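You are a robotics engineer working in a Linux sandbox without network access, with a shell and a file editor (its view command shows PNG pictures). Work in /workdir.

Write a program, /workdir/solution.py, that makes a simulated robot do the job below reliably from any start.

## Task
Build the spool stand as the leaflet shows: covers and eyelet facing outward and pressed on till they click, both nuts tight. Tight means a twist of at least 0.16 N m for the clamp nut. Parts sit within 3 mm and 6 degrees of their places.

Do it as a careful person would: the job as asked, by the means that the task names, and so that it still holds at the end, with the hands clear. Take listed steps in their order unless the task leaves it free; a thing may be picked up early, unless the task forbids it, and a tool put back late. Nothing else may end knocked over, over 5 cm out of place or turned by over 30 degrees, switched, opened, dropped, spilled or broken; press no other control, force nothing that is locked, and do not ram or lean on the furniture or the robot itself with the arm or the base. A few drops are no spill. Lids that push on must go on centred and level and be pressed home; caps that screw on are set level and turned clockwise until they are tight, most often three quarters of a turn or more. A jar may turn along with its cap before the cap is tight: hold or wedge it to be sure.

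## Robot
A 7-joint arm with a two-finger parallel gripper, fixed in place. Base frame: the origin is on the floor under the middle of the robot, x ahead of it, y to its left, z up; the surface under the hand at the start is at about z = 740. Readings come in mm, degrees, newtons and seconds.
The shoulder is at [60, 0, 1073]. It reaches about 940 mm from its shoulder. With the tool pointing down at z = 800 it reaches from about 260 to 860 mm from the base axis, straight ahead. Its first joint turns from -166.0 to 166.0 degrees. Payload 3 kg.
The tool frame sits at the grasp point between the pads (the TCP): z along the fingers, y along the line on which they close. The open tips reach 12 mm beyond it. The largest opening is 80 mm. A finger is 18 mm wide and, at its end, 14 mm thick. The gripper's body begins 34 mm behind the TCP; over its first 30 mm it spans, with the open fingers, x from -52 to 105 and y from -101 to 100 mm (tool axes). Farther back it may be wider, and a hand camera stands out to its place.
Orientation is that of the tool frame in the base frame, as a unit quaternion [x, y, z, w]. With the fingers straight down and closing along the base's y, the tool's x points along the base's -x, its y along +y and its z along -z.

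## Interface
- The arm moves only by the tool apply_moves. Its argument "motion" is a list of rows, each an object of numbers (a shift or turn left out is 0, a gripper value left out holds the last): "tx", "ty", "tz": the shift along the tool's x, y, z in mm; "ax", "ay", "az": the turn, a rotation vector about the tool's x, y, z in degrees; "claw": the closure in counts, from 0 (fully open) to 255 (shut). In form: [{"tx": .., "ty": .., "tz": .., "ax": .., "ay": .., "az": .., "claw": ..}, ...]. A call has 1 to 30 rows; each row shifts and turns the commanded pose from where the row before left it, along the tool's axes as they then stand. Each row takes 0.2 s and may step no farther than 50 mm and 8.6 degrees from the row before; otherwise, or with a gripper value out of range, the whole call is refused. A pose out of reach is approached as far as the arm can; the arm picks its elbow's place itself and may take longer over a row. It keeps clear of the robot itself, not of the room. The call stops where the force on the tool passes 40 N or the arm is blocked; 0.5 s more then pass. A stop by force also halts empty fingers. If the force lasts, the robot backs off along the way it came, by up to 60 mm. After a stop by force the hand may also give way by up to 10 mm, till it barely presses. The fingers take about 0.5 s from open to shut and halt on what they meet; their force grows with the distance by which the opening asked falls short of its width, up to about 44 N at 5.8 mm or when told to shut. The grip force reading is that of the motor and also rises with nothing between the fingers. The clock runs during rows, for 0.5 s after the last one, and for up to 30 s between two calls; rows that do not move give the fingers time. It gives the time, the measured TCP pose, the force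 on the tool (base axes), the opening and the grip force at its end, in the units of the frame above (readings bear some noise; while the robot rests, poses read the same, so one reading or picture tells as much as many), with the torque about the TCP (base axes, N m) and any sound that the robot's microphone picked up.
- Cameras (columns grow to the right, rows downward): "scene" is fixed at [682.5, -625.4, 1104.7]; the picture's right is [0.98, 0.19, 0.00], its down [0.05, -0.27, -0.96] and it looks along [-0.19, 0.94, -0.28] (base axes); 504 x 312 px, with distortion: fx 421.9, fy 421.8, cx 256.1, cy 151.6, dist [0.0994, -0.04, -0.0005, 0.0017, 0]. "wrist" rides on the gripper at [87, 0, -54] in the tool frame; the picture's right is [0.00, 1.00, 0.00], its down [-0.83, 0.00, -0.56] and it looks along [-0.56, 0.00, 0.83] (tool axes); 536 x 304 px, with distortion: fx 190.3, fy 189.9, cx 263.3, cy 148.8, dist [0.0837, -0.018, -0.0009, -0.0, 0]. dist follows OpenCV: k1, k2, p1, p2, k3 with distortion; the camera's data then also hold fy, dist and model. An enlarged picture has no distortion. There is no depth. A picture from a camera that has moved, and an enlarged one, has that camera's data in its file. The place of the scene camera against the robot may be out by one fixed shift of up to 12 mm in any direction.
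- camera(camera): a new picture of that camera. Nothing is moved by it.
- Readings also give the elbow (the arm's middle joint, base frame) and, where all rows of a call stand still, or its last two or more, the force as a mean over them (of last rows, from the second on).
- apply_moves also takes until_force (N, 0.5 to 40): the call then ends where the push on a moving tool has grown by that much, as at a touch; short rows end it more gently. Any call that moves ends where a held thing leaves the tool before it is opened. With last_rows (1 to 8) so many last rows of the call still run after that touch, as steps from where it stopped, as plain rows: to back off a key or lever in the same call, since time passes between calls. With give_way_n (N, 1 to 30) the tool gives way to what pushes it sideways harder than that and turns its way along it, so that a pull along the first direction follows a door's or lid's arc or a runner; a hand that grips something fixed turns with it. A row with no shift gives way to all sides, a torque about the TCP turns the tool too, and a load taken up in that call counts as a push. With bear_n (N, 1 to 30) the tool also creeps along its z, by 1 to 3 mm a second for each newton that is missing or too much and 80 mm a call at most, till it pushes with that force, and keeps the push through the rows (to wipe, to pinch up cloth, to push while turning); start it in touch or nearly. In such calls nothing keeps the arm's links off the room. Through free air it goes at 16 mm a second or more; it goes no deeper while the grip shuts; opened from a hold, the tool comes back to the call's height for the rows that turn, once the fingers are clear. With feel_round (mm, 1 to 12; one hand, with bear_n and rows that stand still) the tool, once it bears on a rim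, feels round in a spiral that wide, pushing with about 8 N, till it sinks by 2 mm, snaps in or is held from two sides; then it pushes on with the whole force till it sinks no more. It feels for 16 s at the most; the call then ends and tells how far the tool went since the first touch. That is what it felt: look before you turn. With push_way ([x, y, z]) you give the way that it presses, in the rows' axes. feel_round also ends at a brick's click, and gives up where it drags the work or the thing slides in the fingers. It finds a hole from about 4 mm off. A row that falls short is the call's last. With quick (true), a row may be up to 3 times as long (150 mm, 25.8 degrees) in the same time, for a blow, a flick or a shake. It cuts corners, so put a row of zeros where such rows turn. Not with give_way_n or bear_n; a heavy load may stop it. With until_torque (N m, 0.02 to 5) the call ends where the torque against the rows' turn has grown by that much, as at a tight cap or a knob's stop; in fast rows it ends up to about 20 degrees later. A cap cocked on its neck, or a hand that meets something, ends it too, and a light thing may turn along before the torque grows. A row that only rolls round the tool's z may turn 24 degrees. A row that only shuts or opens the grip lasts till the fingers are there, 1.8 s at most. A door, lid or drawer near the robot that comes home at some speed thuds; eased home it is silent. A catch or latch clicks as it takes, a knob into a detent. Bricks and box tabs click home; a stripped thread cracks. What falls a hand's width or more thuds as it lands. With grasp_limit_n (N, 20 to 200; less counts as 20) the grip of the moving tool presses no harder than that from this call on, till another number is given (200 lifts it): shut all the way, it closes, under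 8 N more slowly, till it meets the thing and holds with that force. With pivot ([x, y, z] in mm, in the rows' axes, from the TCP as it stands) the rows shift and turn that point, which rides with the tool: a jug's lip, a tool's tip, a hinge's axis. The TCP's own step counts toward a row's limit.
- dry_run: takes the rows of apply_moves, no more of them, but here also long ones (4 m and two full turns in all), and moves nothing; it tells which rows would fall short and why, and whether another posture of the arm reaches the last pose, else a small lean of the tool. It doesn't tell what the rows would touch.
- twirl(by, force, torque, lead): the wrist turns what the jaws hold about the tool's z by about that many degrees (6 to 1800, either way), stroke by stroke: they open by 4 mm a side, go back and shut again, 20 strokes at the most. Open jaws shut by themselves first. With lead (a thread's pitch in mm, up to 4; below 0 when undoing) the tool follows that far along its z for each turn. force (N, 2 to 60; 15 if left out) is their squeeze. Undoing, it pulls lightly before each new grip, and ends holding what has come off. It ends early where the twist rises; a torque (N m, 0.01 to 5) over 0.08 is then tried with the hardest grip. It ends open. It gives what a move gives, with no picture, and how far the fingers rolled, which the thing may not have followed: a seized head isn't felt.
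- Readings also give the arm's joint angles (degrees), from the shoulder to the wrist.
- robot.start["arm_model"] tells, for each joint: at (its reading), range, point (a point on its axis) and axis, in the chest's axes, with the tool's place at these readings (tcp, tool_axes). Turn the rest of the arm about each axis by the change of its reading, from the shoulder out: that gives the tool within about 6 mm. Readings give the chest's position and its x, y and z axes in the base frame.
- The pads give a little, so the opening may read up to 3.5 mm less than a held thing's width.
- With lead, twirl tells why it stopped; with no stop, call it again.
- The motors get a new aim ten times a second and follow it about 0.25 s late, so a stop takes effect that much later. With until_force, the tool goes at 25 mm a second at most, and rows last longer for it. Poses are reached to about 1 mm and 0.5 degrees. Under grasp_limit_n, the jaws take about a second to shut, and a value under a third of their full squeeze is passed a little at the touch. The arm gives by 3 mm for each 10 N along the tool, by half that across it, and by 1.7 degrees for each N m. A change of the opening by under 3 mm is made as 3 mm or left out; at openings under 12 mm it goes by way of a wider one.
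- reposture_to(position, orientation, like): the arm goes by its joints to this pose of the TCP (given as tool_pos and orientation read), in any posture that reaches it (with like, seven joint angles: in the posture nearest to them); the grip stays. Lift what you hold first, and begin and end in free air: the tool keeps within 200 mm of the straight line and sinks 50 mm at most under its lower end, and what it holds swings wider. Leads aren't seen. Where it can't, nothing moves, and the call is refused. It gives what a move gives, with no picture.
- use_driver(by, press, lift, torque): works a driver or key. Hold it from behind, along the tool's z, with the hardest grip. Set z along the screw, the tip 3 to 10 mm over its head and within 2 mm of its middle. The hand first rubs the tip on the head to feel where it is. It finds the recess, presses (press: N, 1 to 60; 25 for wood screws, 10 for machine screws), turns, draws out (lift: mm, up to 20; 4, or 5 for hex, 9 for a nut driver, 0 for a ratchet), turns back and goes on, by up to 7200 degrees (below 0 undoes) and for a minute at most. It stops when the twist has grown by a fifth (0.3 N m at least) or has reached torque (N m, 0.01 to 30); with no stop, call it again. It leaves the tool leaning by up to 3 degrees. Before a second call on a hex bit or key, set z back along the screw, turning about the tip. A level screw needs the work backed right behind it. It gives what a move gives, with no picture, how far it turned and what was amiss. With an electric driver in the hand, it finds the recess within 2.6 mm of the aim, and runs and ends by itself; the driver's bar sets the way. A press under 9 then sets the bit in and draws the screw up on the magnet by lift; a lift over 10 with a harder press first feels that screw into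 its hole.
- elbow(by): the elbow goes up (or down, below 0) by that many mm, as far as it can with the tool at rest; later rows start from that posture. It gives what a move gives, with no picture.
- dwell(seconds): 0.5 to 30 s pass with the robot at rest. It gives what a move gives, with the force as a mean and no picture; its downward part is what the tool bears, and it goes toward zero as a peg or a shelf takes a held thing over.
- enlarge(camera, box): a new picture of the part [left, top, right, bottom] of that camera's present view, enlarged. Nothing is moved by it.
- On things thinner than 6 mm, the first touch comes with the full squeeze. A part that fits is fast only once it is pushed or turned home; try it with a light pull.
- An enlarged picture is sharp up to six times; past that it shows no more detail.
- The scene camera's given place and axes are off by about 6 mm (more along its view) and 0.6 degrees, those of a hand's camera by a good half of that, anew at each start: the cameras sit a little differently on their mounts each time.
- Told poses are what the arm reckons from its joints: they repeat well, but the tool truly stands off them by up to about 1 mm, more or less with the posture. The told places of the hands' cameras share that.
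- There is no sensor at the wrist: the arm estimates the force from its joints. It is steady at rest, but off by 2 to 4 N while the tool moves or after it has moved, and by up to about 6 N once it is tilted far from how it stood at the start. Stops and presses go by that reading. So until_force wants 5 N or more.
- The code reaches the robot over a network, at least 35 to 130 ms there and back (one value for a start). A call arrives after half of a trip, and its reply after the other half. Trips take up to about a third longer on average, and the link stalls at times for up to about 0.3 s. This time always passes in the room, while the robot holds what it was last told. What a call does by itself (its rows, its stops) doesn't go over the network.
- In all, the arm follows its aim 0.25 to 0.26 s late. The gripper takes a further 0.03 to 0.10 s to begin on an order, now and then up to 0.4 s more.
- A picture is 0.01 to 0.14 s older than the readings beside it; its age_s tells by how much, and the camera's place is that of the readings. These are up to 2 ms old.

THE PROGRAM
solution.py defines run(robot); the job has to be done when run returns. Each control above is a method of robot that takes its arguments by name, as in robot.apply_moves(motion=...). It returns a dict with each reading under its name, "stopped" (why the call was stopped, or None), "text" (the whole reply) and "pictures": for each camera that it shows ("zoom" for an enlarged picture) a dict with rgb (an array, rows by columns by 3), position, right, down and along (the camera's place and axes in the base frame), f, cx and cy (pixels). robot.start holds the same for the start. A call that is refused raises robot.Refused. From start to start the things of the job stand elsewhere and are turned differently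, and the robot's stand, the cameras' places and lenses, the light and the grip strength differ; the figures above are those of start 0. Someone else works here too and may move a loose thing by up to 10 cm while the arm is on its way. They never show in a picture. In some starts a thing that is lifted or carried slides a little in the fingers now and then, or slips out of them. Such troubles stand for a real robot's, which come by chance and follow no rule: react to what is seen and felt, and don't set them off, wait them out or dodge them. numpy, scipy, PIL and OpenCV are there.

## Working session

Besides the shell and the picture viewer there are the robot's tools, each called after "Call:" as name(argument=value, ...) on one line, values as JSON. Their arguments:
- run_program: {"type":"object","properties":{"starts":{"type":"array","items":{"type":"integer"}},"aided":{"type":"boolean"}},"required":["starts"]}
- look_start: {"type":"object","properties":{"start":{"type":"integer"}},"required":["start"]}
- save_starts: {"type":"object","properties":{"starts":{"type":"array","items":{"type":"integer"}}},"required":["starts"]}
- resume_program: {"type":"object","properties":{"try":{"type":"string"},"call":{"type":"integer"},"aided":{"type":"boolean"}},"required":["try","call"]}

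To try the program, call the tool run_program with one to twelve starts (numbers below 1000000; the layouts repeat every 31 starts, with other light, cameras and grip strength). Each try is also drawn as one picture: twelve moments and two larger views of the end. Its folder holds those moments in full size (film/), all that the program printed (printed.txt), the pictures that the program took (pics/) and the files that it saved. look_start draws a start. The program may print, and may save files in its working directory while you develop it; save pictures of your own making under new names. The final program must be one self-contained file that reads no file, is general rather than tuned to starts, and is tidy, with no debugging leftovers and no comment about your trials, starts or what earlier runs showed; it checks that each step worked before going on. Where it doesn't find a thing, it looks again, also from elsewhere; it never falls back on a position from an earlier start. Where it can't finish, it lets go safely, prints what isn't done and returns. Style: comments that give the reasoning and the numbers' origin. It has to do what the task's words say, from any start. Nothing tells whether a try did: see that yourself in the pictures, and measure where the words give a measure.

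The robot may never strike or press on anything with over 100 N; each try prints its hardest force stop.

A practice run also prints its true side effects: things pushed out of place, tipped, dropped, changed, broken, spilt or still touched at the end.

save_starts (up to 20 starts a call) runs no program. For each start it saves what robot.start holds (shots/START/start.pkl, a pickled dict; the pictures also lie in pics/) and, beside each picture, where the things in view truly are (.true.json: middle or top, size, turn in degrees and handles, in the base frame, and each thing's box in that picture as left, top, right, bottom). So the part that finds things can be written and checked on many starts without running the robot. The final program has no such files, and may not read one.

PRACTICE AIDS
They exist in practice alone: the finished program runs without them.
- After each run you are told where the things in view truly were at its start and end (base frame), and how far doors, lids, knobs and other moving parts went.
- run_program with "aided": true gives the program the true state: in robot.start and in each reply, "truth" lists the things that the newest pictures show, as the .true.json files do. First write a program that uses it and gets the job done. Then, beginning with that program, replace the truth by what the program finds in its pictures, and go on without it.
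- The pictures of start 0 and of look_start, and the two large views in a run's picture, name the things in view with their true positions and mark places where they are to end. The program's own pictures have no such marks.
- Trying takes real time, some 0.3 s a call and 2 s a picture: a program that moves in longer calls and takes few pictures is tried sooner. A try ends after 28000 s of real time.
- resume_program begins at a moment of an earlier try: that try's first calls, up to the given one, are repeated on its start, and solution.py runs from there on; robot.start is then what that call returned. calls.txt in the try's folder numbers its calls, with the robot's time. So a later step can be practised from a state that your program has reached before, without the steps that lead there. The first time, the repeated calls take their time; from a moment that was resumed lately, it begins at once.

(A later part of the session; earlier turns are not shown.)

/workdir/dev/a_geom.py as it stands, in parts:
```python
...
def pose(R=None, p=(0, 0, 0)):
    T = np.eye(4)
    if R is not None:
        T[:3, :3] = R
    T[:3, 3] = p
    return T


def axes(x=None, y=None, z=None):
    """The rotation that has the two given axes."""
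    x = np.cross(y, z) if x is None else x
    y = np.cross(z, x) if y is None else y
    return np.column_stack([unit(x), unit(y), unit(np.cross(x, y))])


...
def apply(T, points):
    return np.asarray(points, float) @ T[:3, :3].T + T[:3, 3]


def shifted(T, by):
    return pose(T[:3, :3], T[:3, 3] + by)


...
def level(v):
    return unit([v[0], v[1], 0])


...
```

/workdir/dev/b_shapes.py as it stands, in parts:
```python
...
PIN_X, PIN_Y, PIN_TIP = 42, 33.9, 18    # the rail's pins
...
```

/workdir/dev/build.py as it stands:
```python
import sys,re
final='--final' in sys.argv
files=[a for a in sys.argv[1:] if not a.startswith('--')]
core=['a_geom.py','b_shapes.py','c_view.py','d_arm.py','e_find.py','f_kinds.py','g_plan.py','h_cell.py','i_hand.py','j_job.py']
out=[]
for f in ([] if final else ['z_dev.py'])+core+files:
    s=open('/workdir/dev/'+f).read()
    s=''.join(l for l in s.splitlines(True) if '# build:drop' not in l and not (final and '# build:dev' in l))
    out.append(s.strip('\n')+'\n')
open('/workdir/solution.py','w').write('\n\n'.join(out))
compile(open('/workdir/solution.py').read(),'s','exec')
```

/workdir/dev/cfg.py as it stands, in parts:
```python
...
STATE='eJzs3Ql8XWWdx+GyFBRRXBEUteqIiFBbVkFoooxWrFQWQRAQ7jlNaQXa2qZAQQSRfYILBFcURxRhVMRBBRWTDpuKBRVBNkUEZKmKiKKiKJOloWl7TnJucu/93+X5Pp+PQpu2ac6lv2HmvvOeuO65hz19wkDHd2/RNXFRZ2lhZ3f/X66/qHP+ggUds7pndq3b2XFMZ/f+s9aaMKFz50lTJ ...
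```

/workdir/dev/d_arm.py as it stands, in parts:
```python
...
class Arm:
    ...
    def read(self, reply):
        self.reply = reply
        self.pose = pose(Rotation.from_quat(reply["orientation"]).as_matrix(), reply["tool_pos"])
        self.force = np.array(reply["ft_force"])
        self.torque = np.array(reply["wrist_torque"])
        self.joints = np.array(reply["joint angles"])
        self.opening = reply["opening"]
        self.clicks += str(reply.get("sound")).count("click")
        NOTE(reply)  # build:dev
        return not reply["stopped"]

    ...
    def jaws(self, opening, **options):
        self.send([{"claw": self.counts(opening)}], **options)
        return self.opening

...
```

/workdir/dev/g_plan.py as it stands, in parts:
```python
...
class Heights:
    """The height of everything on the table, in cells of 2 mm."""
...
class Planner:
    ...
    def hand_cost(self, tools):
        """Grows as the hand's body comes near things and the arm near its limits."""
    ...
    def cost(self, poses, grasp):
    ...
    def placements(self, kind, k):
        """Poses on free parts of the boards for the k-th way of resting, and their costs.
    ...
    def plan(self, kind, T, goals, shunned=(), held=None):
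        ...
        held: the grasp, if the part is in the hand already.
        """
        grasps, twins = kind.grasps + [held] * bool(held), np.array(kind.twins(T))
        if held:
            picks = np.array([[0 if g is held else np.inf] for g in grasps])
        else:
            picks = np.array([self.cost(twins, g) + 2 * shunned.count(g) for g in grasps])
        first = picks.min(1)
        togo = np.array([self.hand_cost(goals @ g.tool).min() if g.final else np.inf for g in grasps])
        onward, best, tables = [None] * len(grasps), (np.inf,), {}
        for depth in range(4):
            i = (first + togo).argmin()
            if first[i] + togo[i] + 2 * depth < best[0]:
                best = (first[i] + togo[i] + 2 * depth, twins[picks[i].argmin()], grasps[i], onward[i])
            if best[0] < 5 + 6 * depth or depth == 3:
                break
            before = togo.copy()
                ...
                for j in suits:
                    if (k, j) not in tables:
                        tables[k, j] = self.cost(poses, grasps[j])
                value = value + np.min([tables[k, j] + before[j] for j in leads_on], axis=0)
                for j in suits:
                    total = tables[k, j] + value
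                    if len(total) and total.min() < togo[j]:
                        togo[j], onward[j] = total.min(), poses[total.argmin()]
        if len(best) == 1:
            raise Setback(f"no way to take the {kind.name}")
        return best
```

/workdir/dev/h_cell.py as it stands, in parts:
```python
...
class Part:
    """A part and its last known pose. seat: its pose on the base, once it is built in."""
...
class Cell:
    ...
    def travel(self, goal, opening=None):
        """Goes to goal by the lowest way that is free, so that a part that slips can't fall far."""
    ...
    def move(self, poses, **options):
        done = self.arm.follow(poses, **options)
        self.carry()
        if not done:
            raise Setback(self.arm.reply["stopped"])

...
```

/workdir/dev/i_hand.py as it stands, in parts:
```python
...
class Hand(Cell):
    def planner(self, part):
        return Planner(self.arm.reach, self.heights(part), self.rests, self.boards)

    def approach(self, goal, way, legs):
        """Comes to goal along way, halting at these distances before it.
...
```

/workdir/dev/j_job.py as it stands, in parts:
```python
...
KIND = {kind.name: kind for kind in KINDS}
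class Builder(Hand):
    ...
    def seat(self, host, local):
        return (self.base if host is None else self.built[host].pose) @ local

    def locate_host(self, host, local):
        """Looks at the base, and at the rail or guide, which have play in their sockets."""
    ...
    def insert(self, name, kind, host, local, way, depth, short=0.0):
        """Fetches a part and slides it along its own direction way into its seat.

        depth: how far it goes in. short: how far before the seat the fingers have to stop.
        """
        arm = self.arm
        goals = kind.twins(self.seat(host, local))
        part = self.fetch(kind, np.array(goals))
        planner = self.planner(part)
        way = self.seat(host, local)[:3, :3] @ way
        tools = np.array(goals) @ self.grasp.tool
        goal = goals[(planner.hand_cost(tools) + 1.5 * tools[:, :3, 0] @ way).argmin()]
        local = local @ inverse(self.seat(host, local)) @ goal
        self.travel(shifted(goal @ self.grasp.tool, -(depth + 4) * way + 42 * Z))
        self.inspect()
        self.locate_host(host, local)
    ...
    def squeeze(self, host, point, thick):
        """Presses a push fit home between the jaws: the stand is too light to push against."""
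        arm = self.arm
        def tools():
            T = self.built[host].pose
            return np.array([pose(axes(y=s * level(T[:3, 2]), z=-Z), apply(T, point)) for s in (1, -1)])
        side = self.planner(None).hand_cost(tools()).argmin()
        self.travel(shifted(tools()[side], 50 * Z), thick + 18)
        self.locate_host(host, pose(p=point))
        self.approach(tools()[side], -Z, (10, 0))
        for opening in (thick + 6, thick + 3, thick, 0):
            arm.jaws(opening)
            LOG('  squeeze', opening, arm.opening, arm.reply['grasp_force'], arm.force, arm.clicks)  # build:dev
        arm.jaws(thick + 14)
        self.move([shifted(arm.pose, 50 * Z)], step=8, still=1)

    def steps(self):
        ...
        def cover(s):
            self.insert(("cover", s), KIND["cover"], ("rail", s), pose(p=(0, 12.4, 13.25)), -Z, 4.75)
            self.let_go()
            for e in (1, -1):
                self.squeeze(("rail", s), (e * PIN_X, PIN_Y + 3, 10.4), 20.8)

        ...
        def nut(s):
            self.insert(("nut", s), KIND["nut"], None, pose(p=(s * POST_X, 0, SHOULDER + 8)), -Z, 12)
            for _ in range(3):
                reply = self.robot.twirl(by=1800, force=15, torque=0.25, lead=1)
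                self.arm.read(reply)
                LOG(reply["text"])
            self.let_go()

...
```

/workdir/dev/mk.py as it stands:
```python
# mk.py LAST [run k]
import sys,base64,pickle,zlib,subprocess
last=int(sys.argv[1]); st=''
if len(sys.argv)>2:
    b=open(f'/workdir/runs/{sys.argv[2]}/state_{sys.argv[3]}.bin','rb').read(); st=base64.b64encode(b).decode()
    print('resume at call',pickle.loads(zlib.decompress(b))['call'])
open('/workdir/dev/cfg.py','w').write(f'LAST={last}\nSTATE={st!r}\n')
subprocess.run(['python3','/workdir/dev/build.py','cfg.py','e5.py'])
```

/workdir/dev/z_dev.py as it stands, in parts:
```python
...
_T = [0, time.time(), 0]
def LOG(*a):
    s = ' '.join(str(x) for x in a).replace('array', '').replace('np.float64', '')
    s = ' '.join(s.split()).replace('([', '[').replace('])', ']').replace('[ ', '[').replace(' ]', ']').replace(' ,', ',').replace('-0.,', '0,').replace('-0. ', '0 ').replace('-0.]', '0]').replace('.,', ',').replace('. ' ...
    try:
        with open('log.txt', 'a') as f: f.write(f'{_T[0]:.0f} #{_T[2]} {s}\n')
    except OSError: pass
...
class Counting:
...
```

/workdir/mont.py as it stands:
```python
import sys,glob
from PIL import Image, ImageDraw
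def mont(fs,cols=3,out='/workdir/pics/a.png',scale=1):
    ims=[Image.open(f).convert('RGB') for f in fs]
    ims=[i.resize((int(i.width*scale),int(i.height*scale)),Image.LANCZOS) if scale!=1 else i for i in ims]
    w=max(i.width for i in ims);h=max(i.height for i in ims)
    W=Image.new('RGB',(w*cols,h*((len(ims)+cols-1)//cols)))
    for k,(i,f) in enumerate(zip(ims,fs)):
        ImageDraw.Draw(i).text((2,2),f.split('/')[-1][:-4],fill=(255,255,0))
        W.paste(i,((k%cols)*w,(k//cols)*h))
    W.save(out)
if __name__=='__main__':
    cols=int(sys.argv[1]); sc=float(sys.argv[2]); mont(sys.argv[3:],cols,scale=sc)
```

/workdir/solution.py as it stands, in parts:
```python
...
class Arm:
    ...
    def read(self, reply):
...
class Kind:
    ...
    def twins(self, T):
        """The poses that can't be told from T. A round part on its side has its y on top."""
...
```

```bash
cd /workdir/dev; python3 - <<'E'
s=open('j_job.py').read()
s=s.replace("        goals = kind.twins(self.seat(host, local))\n","        goals = kind.twins(self.seat(host, local))[:24 if kind.name == 'nut' else 1]\n")
open('j_job.py','w').write(s)
s=open('g_plan.py').read()
s=s.replace("self.hand_cost(goals @ g.tool).min() if g.final","self.hand_cost(goals @ g.tool).min() + 1.0 * (g.tool[2, 0] < -0.5) if g.final")
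s=s.replace('''        if len(best) == 1:
''','''        if len(best) == 1 and held:
            # Any way of setting it down will do, since it can then be taken anew.
            options = [(self.cost(poses, held) + value, poses) for k, up in enumerate(kind.ups)
                       if -held.tool[:3, 2] @ up > 0.42 for poses, value in [self.placements(kind, k)]]
            for costs, poses in options:
                if costs.min() < best[0]:
                    best = costs.min(), T, held, poses[costs.argmin()]
        if len(best) == 1:
''')
open('g_plan.py','w').write(s)
E
sed -n '/STEP 5/,$p' ../runs/018_start0/log.txt | head -6; python3 mk.py 7 011_start0 2; sed -i 's/^            for e in (1, -1):$/            for e in ():/' ../solution.py
```

```text
618 #407 STEP 5 bearing [-1 -1] 331
618 #407 plan bearing 8.9 w 21.8 tcp [0 4.5 12] z [0 -0.54 -0.84] cam -0.54 to ([708 -86 759] [0 1 0])
626 #410 locate bearing 0.94 [0.1 0.7 0.8] [643.1 75.5 755.1] [0 0 1]
632 #416 grip -1.1 44.4 [-0.73 0.82 -0.02] [-0.1 0.1 -0.2] [0.7 -0.4 0.5] [-53.6 60 47.2 122.5 -51.9 8.1 -34.8]
640 #420 inspect 0.99 0.99 0.4 [([-0.3 0 -0.2] [0 -0.5 0]) ([3.2 0 -2.6] [0 2.1 0])]
640 #420 spot no longer suits
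resume at call 211
```

Call:
resume_program(try="011_start0", call=211)

```text
start 0: the program ran to its end; ended at 824 s after 351 calls; force stops 0; side effects: none; picture: runs/020_start0/film.png
truly, at the start (base frame, mm): spool stand base middle [524.0, 289.0, 767.0], turned -55.0 degrees; roller rail middle [425.0, 604.0, 756.0], turned 61.0 degrees; roller bearing middle [363.0, 364.0, 755.0], turned -46.0 degrees; roller bearing middle [325.0, 404.0, 755.0], turned -46.0 degrees; roller rail middle [833.0, 216.0, 754.0], turned -130.0 degrees; roller bearing middle [598.0, 108.0, 755.0], turned -38.0 degrees; roller bearing middle [642.0, 74.0, 755.0], turned -38.0 degrees; clamp bar middle [631.0, 3.0, 758.0], turned -38.0 degrees; filament guide middle [251.0, 391.0, 753.0], turned 44.0 degrees; rail cover middle [351.0, 477.0, 760.0], turned -46.0 degrees; clamp nut middle [429.0, 408.0, 754.0], turned -157.0 degrees; rail cover middle [712.0, 108.0, 760.0], turned -38.0 degrees; clamp nut middle [770.0, 17.0, 754.0], turned 28.0 degrees; guide eyelet middle [283.0, 343.0, 756.0], turned 71.0 degrees; stand clamp board middle [700.0, 92.0, 748.0], turned -38.0 degrees
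truly, at the end (base frame, mm): spool stand base middle [524.0, 289.0, 767.0], turned -55.0 degrees; roller rail middle [506.0, 315.0, 772.0], turned -145.0 degrees; roller bearing middle [508.0, 238.0, 782.0], turned 34.0 degrees; roller rail middle [541.0, 264.0, 772.0], turned 35.0 degrees; roller bearing middle [577.0, 286.0, 781.0], turned -61.0 degrees; roller bearing middle [538.0, 342.0, 781.0], turned 35.0 degrees; clamp bar middle [632.0, 4.0, 758.0], turned -38.0 degrees; filament guide middle [251.0, 391.0, 753.0], turned 44.0 degrees; rail cover middle [351.0, 477.0, 760.0], turned -46.0 degrees; clamp nut middle [429.0, 408.0, 754.0], turned -157.0 degrees; rail cover middle [547.0, 255.0, 778.0], turned 35.0 degrees; clamp nut middle [770.0, 18.0, 754.0], turned 28.0 degrees; guide eyelet middle [283.0, 343.0, 756.0], turned 71.0 degrees; stand clamp board middle [700.0, 92.0, 748.0], turned -38.0 degrees; spool stand leaflet middle [720.0, 512.0, 873.0], turned -41.0 degrees; stand rail board middle [337.0, 463.0, 748.0], turned -46.0 degrees
```

```bash
cd /workdir/runs; grep -E 'left|STEP|plan|wiggle|before|suits' 020_start0/log.txt | cut -d' ' -f2- ; tail -2 020_start0/log.txt; ls 020_start0/*.bin
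```

```text
#212 STEP 2 bearing [1 1] 1
#212 plan bearing 8.5 w 21.8 tcp [0 4.5 12] z [0 -0.54 -0.84] cam -0.54 to ([706 -65 759] [0 1 0])
#236 plan bearing 0.2 w 21.8 tcp [0 6.5 7] z [0 -1 0] cam 0.0 to None
#258 before [15.59 -0.04 0.28] [0.18 -0.22 0.05] [-24.5 53.8 54.7 112.4 -64 50.1 -58.2]
#274 left 0.88 [-0.6 0.64 0.37]
#279 STEP 3 bearing [1 -1] 76
#279 plan bearing 10.5 w 21.8 tcp [0 4.5 12] z [0 -0.54 -0.84] cam -0.54 to ([708 -86 759] [0 1 0])
#304 plan bearing 1.3 w 21.8 tcp [0 6.5 7] z [0 -1 0] cam 0.0 to None
#325 before [15.88 -0.32 0.27] [0.39 -0.04 -0.05] [-33.7 45.3 56 128.9 -66.6 42.7 -53.8]
#340 left 0.71 [-0.07 0.58 -0.15]
#345 STEP 4 bearing [-1 1] 167
#345 plan bearing 9.8 w 21.8 tcp [0 3.5 15.5] z [0 -0.59 -0.81] cam -0.59 to ([708 -86 759] [0 1 0])
#369 plan bearing 1.4 w 21.8 tcp [0 6.5 7] z [0 -1 0] cam 0.0 to None
#372 plan bearing 1.4 w 21.8 tcp [0 6.5 7] z [0 -1 0] cam -0.0 to None
#374 plan bearing 1.4 w 21.8 tcp [0 6.5 7] z [0 -1 0] cam -0.0 to None
#396 before [15.75 -0.11 0.28] [-0.05 0.38 0.17] [10.2 26.7 23.2 134.6 -19.8 22.3 104.6]
#411 left 1.25 [0.6 -0.96 -0.34]
#416 STEP 5 bearing [-1 -1] 260
#416 plan bearing 9.1 w 21.8 tcp [0 4.5 12] z [0 -0.54 -0.84] cam -0.54 to ([708 -86 759] [0 1 0])
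#441 plan bearing 0.4 w 21.8 tcp [0 6.5 7] z [0 -1 0] cam 0.0 to None
#459 before [15.8 0.07 -0.03] [0.05 0.25 0.14] [8.7 37.1 26.6 116.8 -23.6 31.9 106]
#475 left 0.76 [0.21 -0.81 -0.01]
#480 STEP 6 cover [1] 345
#480 plan cover 19.4 w 35.3 tcp [-42 17.6 13.5] z [0 0 -1] cam 0.0 to ([709 214 748] [0 0 1])
#503 plan cover 15.2 w 48.4 tcp [-32.8 22.5 14.5] z [0 -0.74 -0.67] cam 0.74 to ([698 7 748] [0 1 0])
#528 plan cover 0.2 w 48.4 tcp [32.8 27 2.5] z [0 -1 0] cam -0.0 to None
#547 before [7.43 -0.25 -0.11] [-0.01 -0.21 -0.04] [-17.6 46.3 46 114.7 -54.3 43.1 -61.8]
#557 left -0.0 [-0.33 0.02 -0.14]
818 #557 inspect 0.9 0.91 0.0 [([-0.2 0 0.2] [0.5 0.4 0.1]) ([-0.1 0 0.1] [0.6 0.2 0.2])]
818 #557 left -0.0 [-0.33 0.02 -0.14]
020_start0/state_2.bin
020_start0/state_3.bin
020_start0/state_4.bin
020_start0/state_5.bin
020_start0/state_6.bin
020_start0/state_7.bin
```

```bash
cd /workdir/dev; sed -n '/STEP 4/,/STEP 5/p' ../runs/020_start0/log.txt | grep -E 'put|locate'; cat > x0.py <<'E'
def restore(robot):
    robot=Counting(robot)
    S=pickle.loads(zlib.decompress(base64.b64decode(STATE))); start=S['start']; _T[2]=S['call']
    robot.start={**start,**{k:v for k,v in robot.start.items() if k!='pictures'}}
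    c=Builder(robot)
    for n in 'mount grey boards base leaflet camera lens frame'.split(): setattr(c,n,S[n])
    c.fixed=Heights(S['fixed'].astype(np.float32)); c.rests=Heights(S['rests'].astype(np.float32))
    for n,T,seat in S['parts']:
        c.parts.append(Part(KIND[n],T)); c.parts[-1].seat=seat
    c.built={n:c.parts[i] for n,i in S['built'].items() if i is not None}
    return robot,c
def truth(robot,c,name,near=70):
    r=robot.enlarge(camera='wrist',box=[130,50,400,204])
    return [(t['centre'],t['yaw'],t['tilt']) for t in r.get('truth',[]) if name in t['name'] and np.linalg.norm(np.array(t['centre'])-c.arm.place)<near]
E
cat > x1.py <<'E'
def run(robot):
    robot,c=restore(robot); arm=c.arm; host=('rail',1)
    for point,thick in (((15,27,9.1),18.3),((-15,27,9.1),18.3),((42,37,10.4),20.8),((-42,37,10.4),20.8)):
        def tools():
            T = c.built[host].pose
            return np.array([pose(axes(y=s * level(T[:3, 2]), z=-Z), apply(T, point)) for s in (1, -1)])
        side = c.planner(None).hand_cost(tools()).argmin()
        c.travel(shifted(tools()[side], 45 * Z), thick + 12)
        c.locate_host(host, pose(p=point))
        c.approach(tools()[side], -Z, (10, 0))
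        for opening in (thick + 6, thick + 3, thick, thick-3,0):
            arm.jaws(opening)
            LOG('  squeeze', opening, arm.opening, arm.reply['grasp_force'], arm.force, truth(robot,c,'cover'),truth(robot,c,'roller rail',50))
        LOG(arm.reply['text'])
        arm.jaws(thick+3); LOG(truth(robot,c,'cover')); arm.jaws(thick + 10); LOG(truth(robot,c,'cover'))
        c.move([shifted(arm.pose, 45 * Z)], step=8, still=1)
E
python3 mk.py 8 020_start0 7; python3 build.py cfg.py x0.py x1.py
```

```text
518 #348 locate bearing 0.86 [-1.9 -0.2 0.8] [323.3 404.4 754.6] [0 0 1]
546 #366 put [0.56 -0.12 0.14] [0.1 0 -0.4] [-52 64.6 39.4 89 19.3 54.4 58]
556 #372 locate bearing 0.41 [-5.6 2 -0.1] [702.7 -87.3 758.7] [0 1 0]
558 #374 locate bearing 0.97 [-5.7 0.2 0.5] [697.1 -87.1 759.2] [0 1 0]
560 #376 locate bearing 0.97 [0.1 -0.5 0.4] [697.2 -87.5 759.6] [0 1 0]
resume at call 562
```

Call:
resume_program(try="020_start0", call=562, aided=true)

```text
start 0: the program ran to its end; ended at 929 s after 100 calls; force stops 0; side effects: none; picture: runs/021_start0/film.png
truly, at the start (base frame, mm): spool stand base middle [524.0, 289.0, 767.0], turned -55.0 degrees; roller rail middle [425.0, 604.0, 756.0], turned 61.0 degrees; roller bearing middle [363.0, 364.0, 755.0], turned -46.0 degrees; roller bearing middle [325.0, 404.0, 755.0], turned -46.0 degrees; roller rail middle [833.0, 216.0, 754.0], turned -130.0 degrees; roller bearing middle [598.0, 108.0, 755.0], turned -38.0 degrees; roller bearing middle [642.0, 74.0, 755.0], turned -38.0 degrees; clamp bar middle [631.0, 3.0, 758.0], turned -38.0 degrees; filament guide middle [251.0, 391.0, 753.0], turned 44.0 degrees; rail cover middle [351.0, 477.0, 760.0], turned -46.0 degrees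; clamp nut middle [429.0, 408.0, 754.0], turned -157.0 degrees; rail cover middle [712.0, 108.0, 760.0], turned -38.0 degrees; clamp nut middle [770.0, 17.0, 754.0], turned 28.0 degrees; guide eyelet middle [283.0, 343.0, 756.0], turned 71.0 degrees; stand clamp board middle [700.0, 92.0, 748.0], turned -38.0 degrees
truly, at the end (base frame, mm): spool stand base middle [524.0, 289.0, 767.0], turned -55.0 degrees; roller rail middle [506.0, 315.0, 772.0], turned -145.0 degrees; roller bearing middle [508.0, 238.0, 781.0], turned 35.0 degrees; roller bearing middle [469.0, 295.0, 781.0], turned 36.0 degrees; roller rail middle [542.0, 264.0, 772.0], turned 35.0 degrees; roller bearing middle [576.0, 287.0, 781.0], turned -56.0 degrees; roller bearing middle [538.0, 342.0, 781.0], turned 35.0 degrees; clamp bar middle [632.0, 4.0, 758.0], turned -38.0 degrees; filament guide middle [251.0, 391.0, 753.0], turned 44.0 degrees; rail cover middle [351.0, 477.0, 760.0], turned -46.0 degrees; clamp nut middle [429.0, 408.0, 754.0], turned -157.0 degrees; rail cover middle [547.0, 256.0, 778.0], turned 35.0 degrees; clamp nut middle [770.0, 18.0, 754.0], turned 28.0 degrees; guide eyelet middle [283.0, 343.0, 756.0], turned 71.0 degrees; stand clamp board middle [700.0, 92.0, 748.0], turned -38.0 degrees; stand rail board middle [337.0, 463.0, 748.0], turned -46.0 degrees
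```

```bash
cd /workdir/runs; cat 021_start0/log.txt | cut -d' ' -f2- | cut -c1-700
```

```text
#565 base 0.7 [-0.24 0.43 0.14] [0 0.02 -0.37] 740.32
#565 host 0.89 [-0.19 -0.04 -0.51] [0.3 -0.3 -0.1]
#570 squeeze 24.3 24.5 0.0 [-1.3 0.5 -0.3] [[547.0 255.0 778.0] 35.0 92)] [[541.0 264.0 772.0] 35.0 91)]
#573 squeeze 21.3 21.4 0.1 [-1.3 0.4 -0.2] [[547.0 255.0 778.0] 35.0 91)] [[541.0 264.0 772.0] 35.0 91)]
#576 squeeze 18.3 19.7 5.0 [-1 0.2 -0.2] [[547.0 256.0 778.0] 35.0 90)] [[541.0 264.0 772.0] 35.0 90)]
#579 squeeze 15.3 18.7 12.3 [-1.4 1.2 -0.1] [[546.0 257.0 778.0] 35.0 90)] [[541.0 264.0 772.0] 34.0 90)]
#580 ! None {'heard': 'snap'} [-1.3 0.7 -0.4]
#582 squeeze 0 18.4 44.3 [-1.3 0.7 -0.4] [[546.0 257.0 778.0] 35.0 90)] [[541.0 264.0 772.0] 35.0 90)]
#582 t: 843.3 tool_pos: [554.6 272.1 776.3] orientation: [-0.298 0.954 0.002 -0.003] ft_force: [-1.3 0.7 -0.4] mean force: [-1.3 0.66 -0.32] wrist_torque: [-0.16 -0.06 0.05] opening: 18.4 grasp_force: 44.3 joint angles: [-6.0 38.9 32.5 120.0 -38.8 32.2 20.1] elbow: [316.0 18.0 1275.0] joints allow a turn about the tool's z of: [160.0 -240.0] chest position: [0.0 -0.1 1073.0] chest axes: [[1.0 0.0 0.0] [0.0 1.0 0.0] [0.0 0.0 1.0]] heard: snap
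#584 [[547.0 256.0 778.0] 35.0 92)]
#586 [[547.0 256.0 778.0] 35.0 92)]
#590 base 0.66 [0.39 -0.21 0.02] [0.08 0.1 0.53] 740.34
#590 host 0.87 [-0.08 -0.04 0.03] [1.1 -0.3 0.2]
#595 squeeze 24.3 24.1 0.0 [-0.8 -0.9 0.7] [[547.0 256.0 778.0] 35.0 92)] [[542.0 264.0 772.0] 35.0 92)]
#598 squeeze 21.3 21.4 0.0 [-0.8 -0.9 0.7] [[547.0 256.0 778.0] 35.0 92)] [[542.0 264.0 772.0] 35.0 92)]
#601 squeeze 18.3 18.7 2.2 [-1 -0.3 1] [[547.0 256.0 778.0] 35.0 91)] [[542.0 264.0 772.0] 35.0 91)]
#604 squeeze 15.3 18.7 12.4 [-1 -0.4 0.8] [[546.0 257.0 778.0] 35.0 91)] [[542.0 264.0 772.0] 35.0 91)]
#607 squeeze 0 18.4 43.6 [-0.9 -0.7 0.6] [[546.0 257.0 778.0] 35.0 90)] [[541.0 264.0 772.0] 35.0 90)]
#607 t: 870.4 tool_pos: [530.2 255.0 775.5] orientation: [0.954 0.299 0.0 -0.003] ft_force: [-0.9 -0.7 0.6] mean force: [-0.79 -0.84 0.61] wrist_torque: [0.16 -0.09 0.12] opening: 18.4 grasp_force: 43.6 joint angles: [-31.5 53.2 56.9 123.0 -68.2 45.9 -143.6] elbow: [334.8 -86.8 1225.8] joints allow a turn about the tool's z of: [350.0 -70.0] chest position: [0.0 -0.1 1073.0] chest axes: [[1.0 0.0 0.0] [0.0 1.0 0.0] [0.0 0.0 1.0]]
#609 [[547.0 256.0 778.0] 35.0 92)]
#611 [[547.0 256.0 778.0] 35.0 92)]
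#615 base 0.74 [-0.48 0.1 -0.02] [-0.12 -0.07 -0.35] 740.31
#615 host 0.82 [-0.05 -0.06 -0.21] [0 0.5 -0.1]
#620 squeeze 26.8 26.2 0.0 [-1.1 0.3 0.4] [[547.0 256.0 778.0] 35.0 92)] [[542.0 264.0 772.0] 35.0 92)]
#623 squeeze 23.8 23.5 0.5 [-0.9 0.3 0.4] [[547.0 256.0 778.0] 35.0 92)] [[542.0 264.0 772.0] 35.0 92)]
#626 squeeze 20.8 21.4 5.1 [-1.1 0.4 0.2] [[546.0 257.0 778.0] 35.0 90)] [[541.0 264.0 772.0] 35.0 90)]
#629 squeeze 17.8 21.4 13.5 [-1.1 0.4 0.3] [[546.0 257.0 778.0] 35.0 90)] [[541.0 264.0 772.0] 35.0 90)]
#632 squeeze 0 20.7 41.5 [-1.1 0.4 0.3] [[546.0 257.0 778.0] 36.0 90)] [[541.0 264.0 772.0] 35.0 91)]
#632 t: 897.3 tool_pos: [577.2 286.7 786.1] orientation: [-0.302 0.953 0.002 -0.003] ft_force: [-1.1 0.4 0.3] mean force: [-1.07 0.42 0.3] wrist_torque: [-0.05 -0.22 0.15] opening: 20.7 grasp_force: 41.5 joint angles: [-4.6 40.6 32.9 114.7 -36.9 35.7 17.9] elbow: [321.1 23.9 1268.1] joints allow a turn about the tool's z of: [160.0 -240.0] chest position: [0.0 -0.1 1073.0] chest axes: [[1.0 0.0 0.0] [0.0 1.0 0.0] [0.0 0.0 1.0]]
#634 [[547.0 256.0 778.0] 35.0 92)]
#636 [[547.0 256.0 778.0] 35.0 92)]
#640 base 0.71 [0.59 -0.04 -0.09] [0.04 0.03 0.38] 740.23
#640 host 0.91 [-0.03 -0.03 -0.08] [-0.2 -0.1 0]
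#645 squeeze 26.8 26.9 0.0 [-0.9 -0.2 -1] [[547.0 256.0 778.0] 35.0 92)] [[542.0 264.0 772.0] 35.0 92)]
#648 squeeze 23.8 23.8 0.1 [-0.9 -0.2 -1] [[547.0 256.0 778.0] 35.0 92)] [[542.0 264.0 772.0] 35.0 92)]
#651 squeeze 20.8 21.8 4.1 [-1 0.2 -1] [[547.0 256.0 778.0] 35.0 92)] [[542.0 264.0 772.0] 35.0 92)]
#654 squeeze 17.8 21.4 13.0 [-1.3 0.7 -0.9] [[547.0 256.0 778.0] 35.0 92)] [[542.0 264.0 772.0] 35.0 92)]
#657 squeeze 0 20.7 41.7 [-0.9 2.6 -1.5] [[547.0 256.0 778.0] 35.0 92)] [[542.0 264.0 772.0] 35.0 92)]
#657 t: 925.0 tool_pos: [509.7 238.2 785.6] orientation: [0.953 0.302 0.0 -0.002] ft_force: [-0.9 2.6 -1.5] mean force: [-0.89 2.53 -1.47] wrist_torque: [0.02 -0.08 0.06] opening: 20.7 grasp_force: 41.7 joint angles: [-35.5 49.6 58.6 128.5 -67.9 44.2 -143.3] elbow: [319.0 -98.9 1245.0] joints allow a turn about the tool's z of: [350.0 -70.0] chest position: [0.0 0.0 1073.0] chest axes: [[1.0 0.0 0.0] [0.0 1.0 -0.0001] [0.0 0.0001 1.0]]
#659 [[547.0 256.0 778.0] 35.0 92)]
#661 [[547.0 256.0 778.0] 35.0 92)]
```

```bash
cd /workdir/dev; python3 - <<'E'
s=open('j_job.py').read()
s=s.replace('''            for e in (1, -1):
                self.squeeze(("rail", s), (e * PIN_X, PIN_Y + 3, 10.4), 20.8)
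''','''            self.squeeze(("rail", s), (15, 27, 9.3), 18.6)
''')
s=s.replace("thick + 18)","thick + 12)").replace("arm.jaws(thick + 14)","arm.jaws(thick + 10)").replace("for opening in (thick + 6, thick + 3, thick, 0):","for opening in (thick + 3, thick, 0):")
s=s.replace("LOG(reply[\"text\"])","LOG(reply[\"text\"])  # build:dev")
open('j_job.py','w').write(s)
s=open('d_arm.py').read()
s=s.replace('''str(reply.get("sound")).count("click")''','''any(word in str(reply.get("heard")) for word in ("snap", "click"))''')
open('d_arm.py','w').write(s)
E
python3 mk.py 13 020_start0 6
```

```text
resume at call 480
```

Call:
resume_program(try="020_start0", call=480)

```text
start 0: the program ran to its end; ended at 1773 s after 474 calls; force stops 0; side effects: none; picture: runs/022_start0/film.png
truly, at the start (base frame, mm): spool stand base middle [524.0, 289.0, 767.0], turned -55.0 degrees; roller rail middle [425.0, 604.0, 756.0], turned 61.0 degrees; roller bearing middle [363.0, 364.0, 755.0], turned -46.0 degrees; roller bearing middle [325.0, 404.0, 755.0], turned -46.0 degrees; roller rail middle [833.0, 216.0, 754.0], turned -130.0 degrees; roller bearing middle [598.0, 108.0, 755.0], turned -38.0 degrees; roller bearing middle [642.0, 74.0, 755.0], turned -38.0 degrees; clamp bar middle [631.0, 3.0, 758.0], turned -38.0 degrees; filament guide middle [251.0, 391.0, 753.0], turned 44.0 degrees; rail cover middle [351.0, 477.0, 760.0], turned -46.0 degrees; clamp nut middle [429.0, 408.0, 754.0], turned -157.0 degrees; rail cover middle [712.0, 108.0, 760.0], turned -38.0 degrees; clamp nut middle [770.0, 17.0, 754.0], turned 28.0 degrees; guide eyelet middle [283.0, 343.0, 756.0], turned 71.0 degrees; stand clamp board middle [700.0, 92.0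, 748.0], turned -38.0 degrees
truly, at the end (base frame, mm): spool stand base middle [519.0, 288.0, 767.0], turned -54.0 degrees; roller rail middle [501.0, 314.0, 772.0], turned -144.0 degrees; roller bearing middle [504.0, 237.0, 782.0], turned 36.0 degrees; roller bearing middle [466.0, 290.0, 782.0], turned 36.0 degrees; roller rail middle [537.0, 262.0, 772.0], turned 36.0 degrees; roller bearing middle [572.0, 286.0, 782.0], turned -105.0 degrees; roller bearing middle [535.0, 339.0, 782.0], turned 35.0 degrees; clamp bar middle [519.0, 288.0, 778.0], turned -55.0 degrees; filament guide middle [453.0, 240.0, 777.0], turned -54.0 degrees; rail cover middle [496.0, 321.0, 778.0], turned -144.0 degrees; clamp nut middle [559.0, 233.0, 789.0], turned 27.0 degrees; rail cover middle [542.0, 255.0, 778.0], turned 36.0 degrees; clamp nut middle [480.0, 343.0, 789.0], turned 41.0 degrees; guide eyelet middle [328.0, 174.0, 747.0], turned -121.0 degrees; stand rail board middle [337.0, 463.0, 748.0], turned -46.0 degrees; stand clamp board middle [700.0, 92.0, 748.0], turned -38.0 degrees
```

```bash
cd /workdir/runs; sed -n '/STEP 7/,$p' 022_start0/log.txt | cut -d' ' -f2- | grep -vE '^#[0-9]+  ' | sed 's/tool_pos.*chest axes: [^a-z]*//' | cut -c1-420
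```

```text
#576 STEP 7 cover [-1] 479
#576 plan cover 10.9 w 48.4 tcp [32.8 26.5 11.5] z [0 -0.54 -0.84] cam -0.54 to ([672 207 748] [0 1 0])
#579 locate cover 0.91 [-0.3 -1.2 0.9] [351.6 477.7 760.1] [0 0 1]
#585 grip -1.1 44.7 [-0.57 -0.28 -0.79] [-0.2 0 -0.1] [-1.5 2.8 0.5] [6.8 72.7 61.6 89.7 -48.6 88.6 -142.4]
#590 inspect 0.51 0.78 0.5 [([-0.6 0.2 0] [0.1 1.4 -0.1]) ([-1.2 0.2 -0.2] [0.3 -0.3 0])]
#596 put [0.24 -0.34 0.74] [0.3 -0.1 0] [-19 66.8 34.3 77.3 24.1 65.3 55.5]
#599 plan cover 1.0 w 48.4 tcp [-32.8 27 2.5] z [0 -1 0] cam 0.0 to None
#602 locate cover 0.86 [-2 0.5 0.5] [671.6 203.4 766.1] [0 1 0]
#608 grip -0.8 43.6 [-1.09 -0.1 0.1] [0.3 0.1 0.3] [-0.6 -0.7 -1.1] [-20.5 48.1 39.8 108.9 -47.2 40.6 -64]
#612 inspect 0.86 0.87 0.1 [([0 0.3 0.4] [-0.3 0.2 -0.1]) ([0 0.4 0.4] [-0.4 0 -0.1])]
#613 base 0.65 [0.42 -0.42 -0.05] [-0.09 -0.02 0.29] 740.29
#613 host 0.63 [0.23 0.02 0.28] [0.1 -0.1 0]
#621 before [7.74 -0.35 0] [-0.03 -0.12 -0.15] [16 34.2 19 119.2 -16.9 29.6 102.1]
#630 inspect 0.87 0.87 0.0 [([0 0 -0.1] [-0.5 -0.1 0.1]) ([0.1 0 -0.1] [-0.6 -0.3 0])]
#630 left 0.81 [0.43 -0.83 0.18]
#637 base 0.61 [0.03 0.03 -0.05] [0.02 0 -0.08] 740.24
#637 host 0.45 [0.27 -0.07 -1.07] [1.9 -0.6 -0.1]
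#640 squeeze 21.6 21.4 0.0 [-0.8 0.3 0.2] 1
#641 squeeze 18.6 19.7 5.5 [-0.4 -0.1 0.3] 1
#642 ! None {'heard': 'snap'} [0.6 -1.3 0.0]
#642 squeeze 0 18.4 43.7 [0.6 -1.3 0] 2
#645 STEP 8 bar [] 582
#645 plan bar 1.3 w 15.8 tcp [0 0 13.4] z [0 0 -1] cam 0.0 to None
#648 locate bar 0.97 [0.1 0.3 1.5] [632.5 4.1 758.3] [0 0 1]
#654 grip -0.8 43.6 [-0.84 -0.71 -0.1] [-0.2 0.4 0.2] [-1.1 0.3 0.4] [-16.8 35.9 15.6 119.7 -19.4 27 51.5]
#658 inspect 0.92 0.89 0.3 [([0.1 0.7 -0.3] [0.1 0.4 -0.1]) ([-0.5 0.7 -0.1] [0.1 0.3 -0.1])]
#659 base 0.88 [0.17 0.02 -0.13] [0.08 0.03 0] 740.11
#667 before [0.23 -0.03 -22.7] [-0.16 -0.22 -0.26] [10.7 27.4 19.6 126.9 -19.6 28.5 101]
#689 inspect 0.84 0.84 0.1 [([-0.2 0 0.1] [0 0.5 -0.1]) ([-0.2 0 0.2] [0 0.5 -0.1])]
#689 left 0.4 [-0.52 -0.06 -0.29]
#694 STEP 9 nut [1] 637
#694 plan nut 1.5 w 23.5 tcp [0 0 16.4] z [0 0 -1] cam 0.0 to None
#697 locate nut 0.93 [0.7 -0.2 -0.5] [430.4 408.6 753.4] [0 0 1]
#703 grip -0.7 44.2 [-0.41 0.09 -0.07] [0 -0.1 -0.4] [-0.9 0.1 0.3] [16.5 37.9 28.1 122.5 -37.8 28.3 58.3]
#707 inspect 1.0 0.99 0.1 [([0 0.2 -0.2] [0 0 0]) ([0.9 0.2 -0.8] [0.1 0.3 0])]
#708 base 0.75 [-0.05 0.17 0.54] [0.1 0.01 0.16] 740.65
#716 before [-0.11 -0.18 -15.25] [0.05 -0.16 0] [-34.7 49.2 59.5 121.1 -61.1 48.2 -136.4]
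#722 wiggle
#723 wiggle
#725 wiggle
#726 wiggle
#733 inspect 1.0 1.0 0.0 [([-0.3 0.2 -0.6] [0 0.4 0]) ([0.1 0.2 -0.9] [0 0.5 0])]
#733 left 3.95 [0.88 0.72 -4.57]
#735 ! None {'fingers rolled': 1210.0 'strokes': 7} [-0.9 0.2 -1.0]
#735 t: 1142.3 fingers rolled: 1210.0 strokes: 7
#736 ! None {'fingers rolled': 1010.0 'strokes': 8} [0.0 -1.3 -1.2]
#736 t: 1220.2 fingers rolled: 1010.0 strokes: 8
#737 ! None {'fingers rolled': 851.0 'strokes': 7} [-0.2 -0.8 -0.9]
#737 t: 1287.4 fingers rolled: 851.0 strokes: 7
#741 STEP 10 nut [-1] 1006
#741 plan nut 0.5 w 23.5 tcp [0 0 16.4] z [0 0 -1] cam -0.0 to None
#744 locate nut 0.92 [0.4 0.3 -1] [771.7 18.7 754.3] [0 0 1]
#750 grip -1.1 43.9 [0.16 -0.29 -0.17] [0 0.2 0.1] [-1.1 -0.5 0.1] [16 55.2 -17.9 83.2 20.8 45.2 -24.5]
#754 inspect 1.0 1.0 0.0 [([-0.2 0.4 -0.3] [0 0.1 0]) ([-0.5 0.4 -0.1] [0.1 0 0])]
#755 base 0.7 [-1.38 0.05 -0.01] [-0.02 -0.02 -0.06] 740.64
#764 before [0.17 0.37 -14.87] [-0.1 -0.01 0.19] [51.7 25.7 -11.7 127.3 10.7 28 -3.5]
#770 wiggle
#774 wiggle
#777 wiggle
#778 wiggle
#781 inspect 0.99 0.99 0.0 [([0 0 0] [0 0.2 0]) ([0.1 0 -0.1] [0.1 0.3 0])]
#781 left 4.67 [-0.15 -0.64 -4.7]
#783 ! None {'fingers rolled': 1030.0 'strokes': 7} [-0.1 0.1 -1.0]
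#783 t: 1414.6 fingers rolled: 1030.0 strokes: 7
#784 ! None {'fingers rolled': 900.0 'strokes': 6} [-0.9 0.3 0.4]
#784 t: 1474.1 fingers rolled: 900.0 strokes: 6
#785 ! the twist at the wrist rose to the torque asked for {'fingers rolled': 234.0 'strokes': 5} [-0.1 -1.6 -1.5]
#785 t: 1515.8 fingers rolled: 234.0 strokes: 5 stopped: the twist at the wrist rose to the torque asked for
#789 STEP 11 guide [] 1366
#789 plan guide 7.8 w 23.8 tcp [0 47 17] z [0 -0.63 -0.78] cam 0.63 to ([736 -32 748] [0 1 0])
#792 locate guide 0.97 [-0.1 -0.7 1.2] [251.2 390.8 752.7] [0 0 1]
#798 grip -1.0 44.3 [-0.05 -0.05 -0.07] [0.1 -0.1 -0.5] [-1.6 1.2 0.9] [56.6 31.7 19.1 128.2 -52 59 -16.7]
#802 inspect 0.9 0.92 0.1 [([0.3 0.3 0.2] [-0.2 0.1 0.3]) ([0.3 0.3 0.2] [-0.5 -1.6 0.3])]
#809 put [-0.57 -0.52 0.87] [0 0 0.4] [-50.8 75.8 54.1 74.7 -7.4 68.6 -111]
#812 plan guide 2.0 w 23.8 tcp [0 48 5] z [0 -1 0] cam 0.0 to None
#815 locate guide 0.85 [0.5 0.4 -0.2] [736.5 -37.1 775.9] [0 1 0]
#821 grip -0.7 44.2 [-0.77 0.07 -0.74] [0 0 -0.1] [-1.1 -0.2 -0.2] [-32.7 51.2 34.5 94 -37.2 46.8 -79.8]
#825 inspect 0.9 0.9 0.0 [([-0.1 0.4 -0.4] [0 -1.1 0]) ([-0.2 0.4 -0.4] [0 -1.1 0])]
#826 base 0.77 [-0.75 -0.03 -0.38] [0.01 -0.07 0.4] 740.26
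#835 before [0.45 0.4 -14.95] [0.02 0.05 0.26] [-6.4 20.9 33.5 141.7 -29.3 24.4 16.9]
#841 wiggle
#842 wiggle
#853 inspect 0.86 0.87 0.2 [([-0.1 0 -0.2] [-0.1 -0.5 0]) ([-0.1 0 -0.6] [-0.1 -1.8 0])]
#853 left -0.14 [-0.61 -0.34 -0.15]
#858 STEP 12 eyelet [] 1477
#858 plan eyelet 9.9 w 15.9 tcp [0 8.5 17.5] z [0 -0.59 -0.81] cam -0.59 to ([707 -76 756] [0 1 0])
#861 locate eyelet 0.76 [-1.4 0.2 0.1] [282.1 344.1 755.6] [0 0 1]
#867 grip -2.0 43.9 [-0.49 -0.23 -0.03] [-0.3 0.4 -0.1] [1.1 -1 -0.3] [-27.9 53.8 53.7 148.6 -39.1 15.2 -77.5]
#872 inspect 0.86 0.98 0.8 [([0 0.1 -0.2] [0 0.1 0]) ([-1.5 0.2 -0.1] [0 -5.4 0])]
#872 spot no longer suits
#872 plan eyelet 13.1 w 15.9 tcp [-0.2 8.4 17.7] z [0 -0.5 -0.86] cam 0.82 to ([698 -78 748] [0 0 1])
#874 inspect 0.89 1.0 0.3 [([0.1 0.1 0.2] [0 1.6 0]) ([1.6 0 -0.6] [0 3.6 0])]
#880 put [0.19 -0.06 1.22] [-0.2 0.1 0.3] [-59 70.9 55.4 90.9 -29.8 56.6 -99.3]
#883 plan eyelet 9.0 w 15.9 tcp [0 9 16.5] z [0 -0.81 -0.59] cam 0.81 to ([688 38 756] [0 1 0])
#886 locate eyelet 0.55 [1.7 -3.6 0.8] [699.6 -82 756.5] [0 0 1]
#892 grip -2.0 44.1 [-0.14 -0.35 -0.44] [0 -0.1 0.4] [2.5 -3.1 -2.3] [-42.6 65.1 31 77.9 18.9 71.1 51.4]
#896 inspect 1.0 1.0 0.6 [([0.2 0.1 0] [0 0 0]) ([1.7 0.1 -0.1] [0 5.9 0])]
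#902 put [0.09 -0.43 0.33] [-0.3 0.1 -0.3] [-45.3 77.2 59.1 78.6 -33.1 75.4 -115.2]
#905 plan eyelet 3.0 w 15.9 tcp [0 6.3 16.8] z [0 -1 0] cam 0.0 to None
#908 locate eyelet 0.95 [0.5 -0.1 -0.4] [693.6 30.8 755.4] [0 1 0]
#914 grip -2.0 44.3 [0.06 0.14 0.03] [0 0.4 -0.2] [-0.5 -1 -0.3] [-42 59.7 49 100.6 -59.5 49.4 -91.9]
#918 inspect 0.84 0.96 0.1 [([-0.2 0 -0.3] [0 0 0]) ([0.5 0 -0.7] [0 0.9 0])]
#919 base 0.75 [0.06 -0.13 -0.11] [0 -0.01 0.03] 740.15
#919 host 0.81 [-0.22 -0.02 -0.16] [-0.8 0.1 0.3]
#925 before [9.73 -0.05 -0.01] [0.19 0.06 0.03] [-25.1 27.6 49.1 142.7 -47.1 29.8 28.9]
#939 inspect 0.79 1.0 0.2 [([-0.2 0.3 -0.2] [0 -0.2 0]) ([-0.1 0.4 -0.2] [0 2 0])]
#939 left -3.51 [-2.88 -2.39 -0.48]
#946 base 0.87 [-0.5 0.21 -0.05] [-0.05 -0.04 0.2] 740.09
#946 host 0.92 [0.45 -0.05 0.03] [0 -0.1 -0.1]
#949 squeeze 21.8 22.1 0.0 [-0.7 -0.8 1] 2
#950 squeeze 18.8 19.0 0.0 [-0.6 -1 1] 2
#951 squeeze 0 9.9 44.3 [1.1 1.7 1.2] 2
```

```bash
cd /workdir/runs; sed -n '/STEP 9/,/STEP 10/p' 022_start0/log.txt | cut -d' ' -f2- | sed -n '/before/,/left/p' | cut -c1-120;  sed -n '/STEP 12/,$p' 022_start0/log.txt | cut -d' ' -f2- | sed -n '/before/,/left/p' | cut -c1-120; cd 022_start0; python3 ../../mont.py 2 1 ov0733_inspect.jpg ov0919_host.jpg ov0939_inspect.jpg ov0946_host.jpg
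```

```text
#716 before [-0.11 -0.18 -15.25] [0.05 -0.16 0] [-34.7 49.2 59.5 121.1 -61.1 48.2 -136.4]
#718  16.9 [0.1 -0.1 0] -0.2 [0 -0.1 0]
#719  15.1 [0.2 -0.1 0] -0.3 [0.2 -0.4 0]
#720  14.3 [0.2 0 0] 0.2 [0.3 -0.4 0]
#721  13.2 [0 0 0] 0.4 [0.3 -0.7 0]
#722  12.9 [0.1 0.1 0] 3.0 [0 -1.3 0]
#722 wiggle
#723  12.3 [0 0.1 0] 3.8 [-2.8 -2.5 0]
#723 wiggle
#724  12.3 [0.5 -0.1 0] 2.6 [-0.6 -1.3 0]
#725  12.3 [0.5 0 0] 3.7 [-2.7 -2 0]
#725 wiggle
#726  12.2 [0.2 -0.3 0] 3.9 [-2.7 -2.3 0]
#726 wiggle
#727  10.3 [0 -0.4 0] -0.6 [-2.6 -2 0]
#728  9.6 [-0.2 -0.4 0] 0.9 [-3.7 -2.1 0]
#729  8.7 [-0.5 -0.7 0] 1.5 [-3.7 -2.1 0]
#730  6.9 [-0.9 -0.8 0] -1.6 [-1.5 -1.6 0]
#731  6.9 [-1.3 -1 0] 3.0 [-1.2 -1.4 0]
#732  6.9 [-1.4 -1.1 0] 4.8 [1.2 -0.8 0]
#733 inspect 1.0 1.0 0.0 [([-0.3 0.2 -0.6] [0 0.4 0]) ([0.1 0.2 -0.9] [0 0.5 0])]
#733 left 3.95 [0.88 0.72 -4.57]
#925 before [9.73 -0.05 -0.01] [0.19 0.06 0.03] [-25.1 27.6 49.1 142.7 -47.1 29.8 28.9]
#927  11.9 [-0.1 0.1 -0.1] 0.2 [0.1 -0.1 0.1]
#928  10.6 [-0.3 0.4 -0.1] 0.4 [0.2 -0.3 0]
#929  9.6 [0.1 -0.1 -0.4] 0.4 [0 0.1 0.2]
#930  8.4 [-0.2 0.3 -0.2] 0.3 [0.1 -0.1 0.1]
#931  7.4 [0 0 -0.3] 0.5 [0.2 -0.2 0]
#932  6.1 [0 0.1 0.7] 0.4 [0 -0.1 0.1]
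#933  4.7 [0.1 -0.1 0.7] 0.0 [-0.1 0.1 0]
#934  3.9 [0.3 -0.4 0] 0.3 [-0.2 0.3 -0.1]
#935  2.7 [-0.2 0.3 -0.2] 1.5 [-0.2 0.3 0.2]
#936  1.4 [0.2 -0.3 -0.2] 3.2 [-0.3 0.6 2.9]
#937  0.8 [-0.3 0.4 0] 3.6 [-0.1 0.2 1.6]
#938  -0.5 [0 0 -0.2] 5.6 [-0.4 0.8 4.1]
#939 inspect 0.79 1.0 0.2 [([-0.2 0.3 -0.2] [0 -0.2 0]) ([-0.1 0.4 -0.2] [0 2 0])]
#939 left -3.51 [-2.88 -2.39 -0.48]
```

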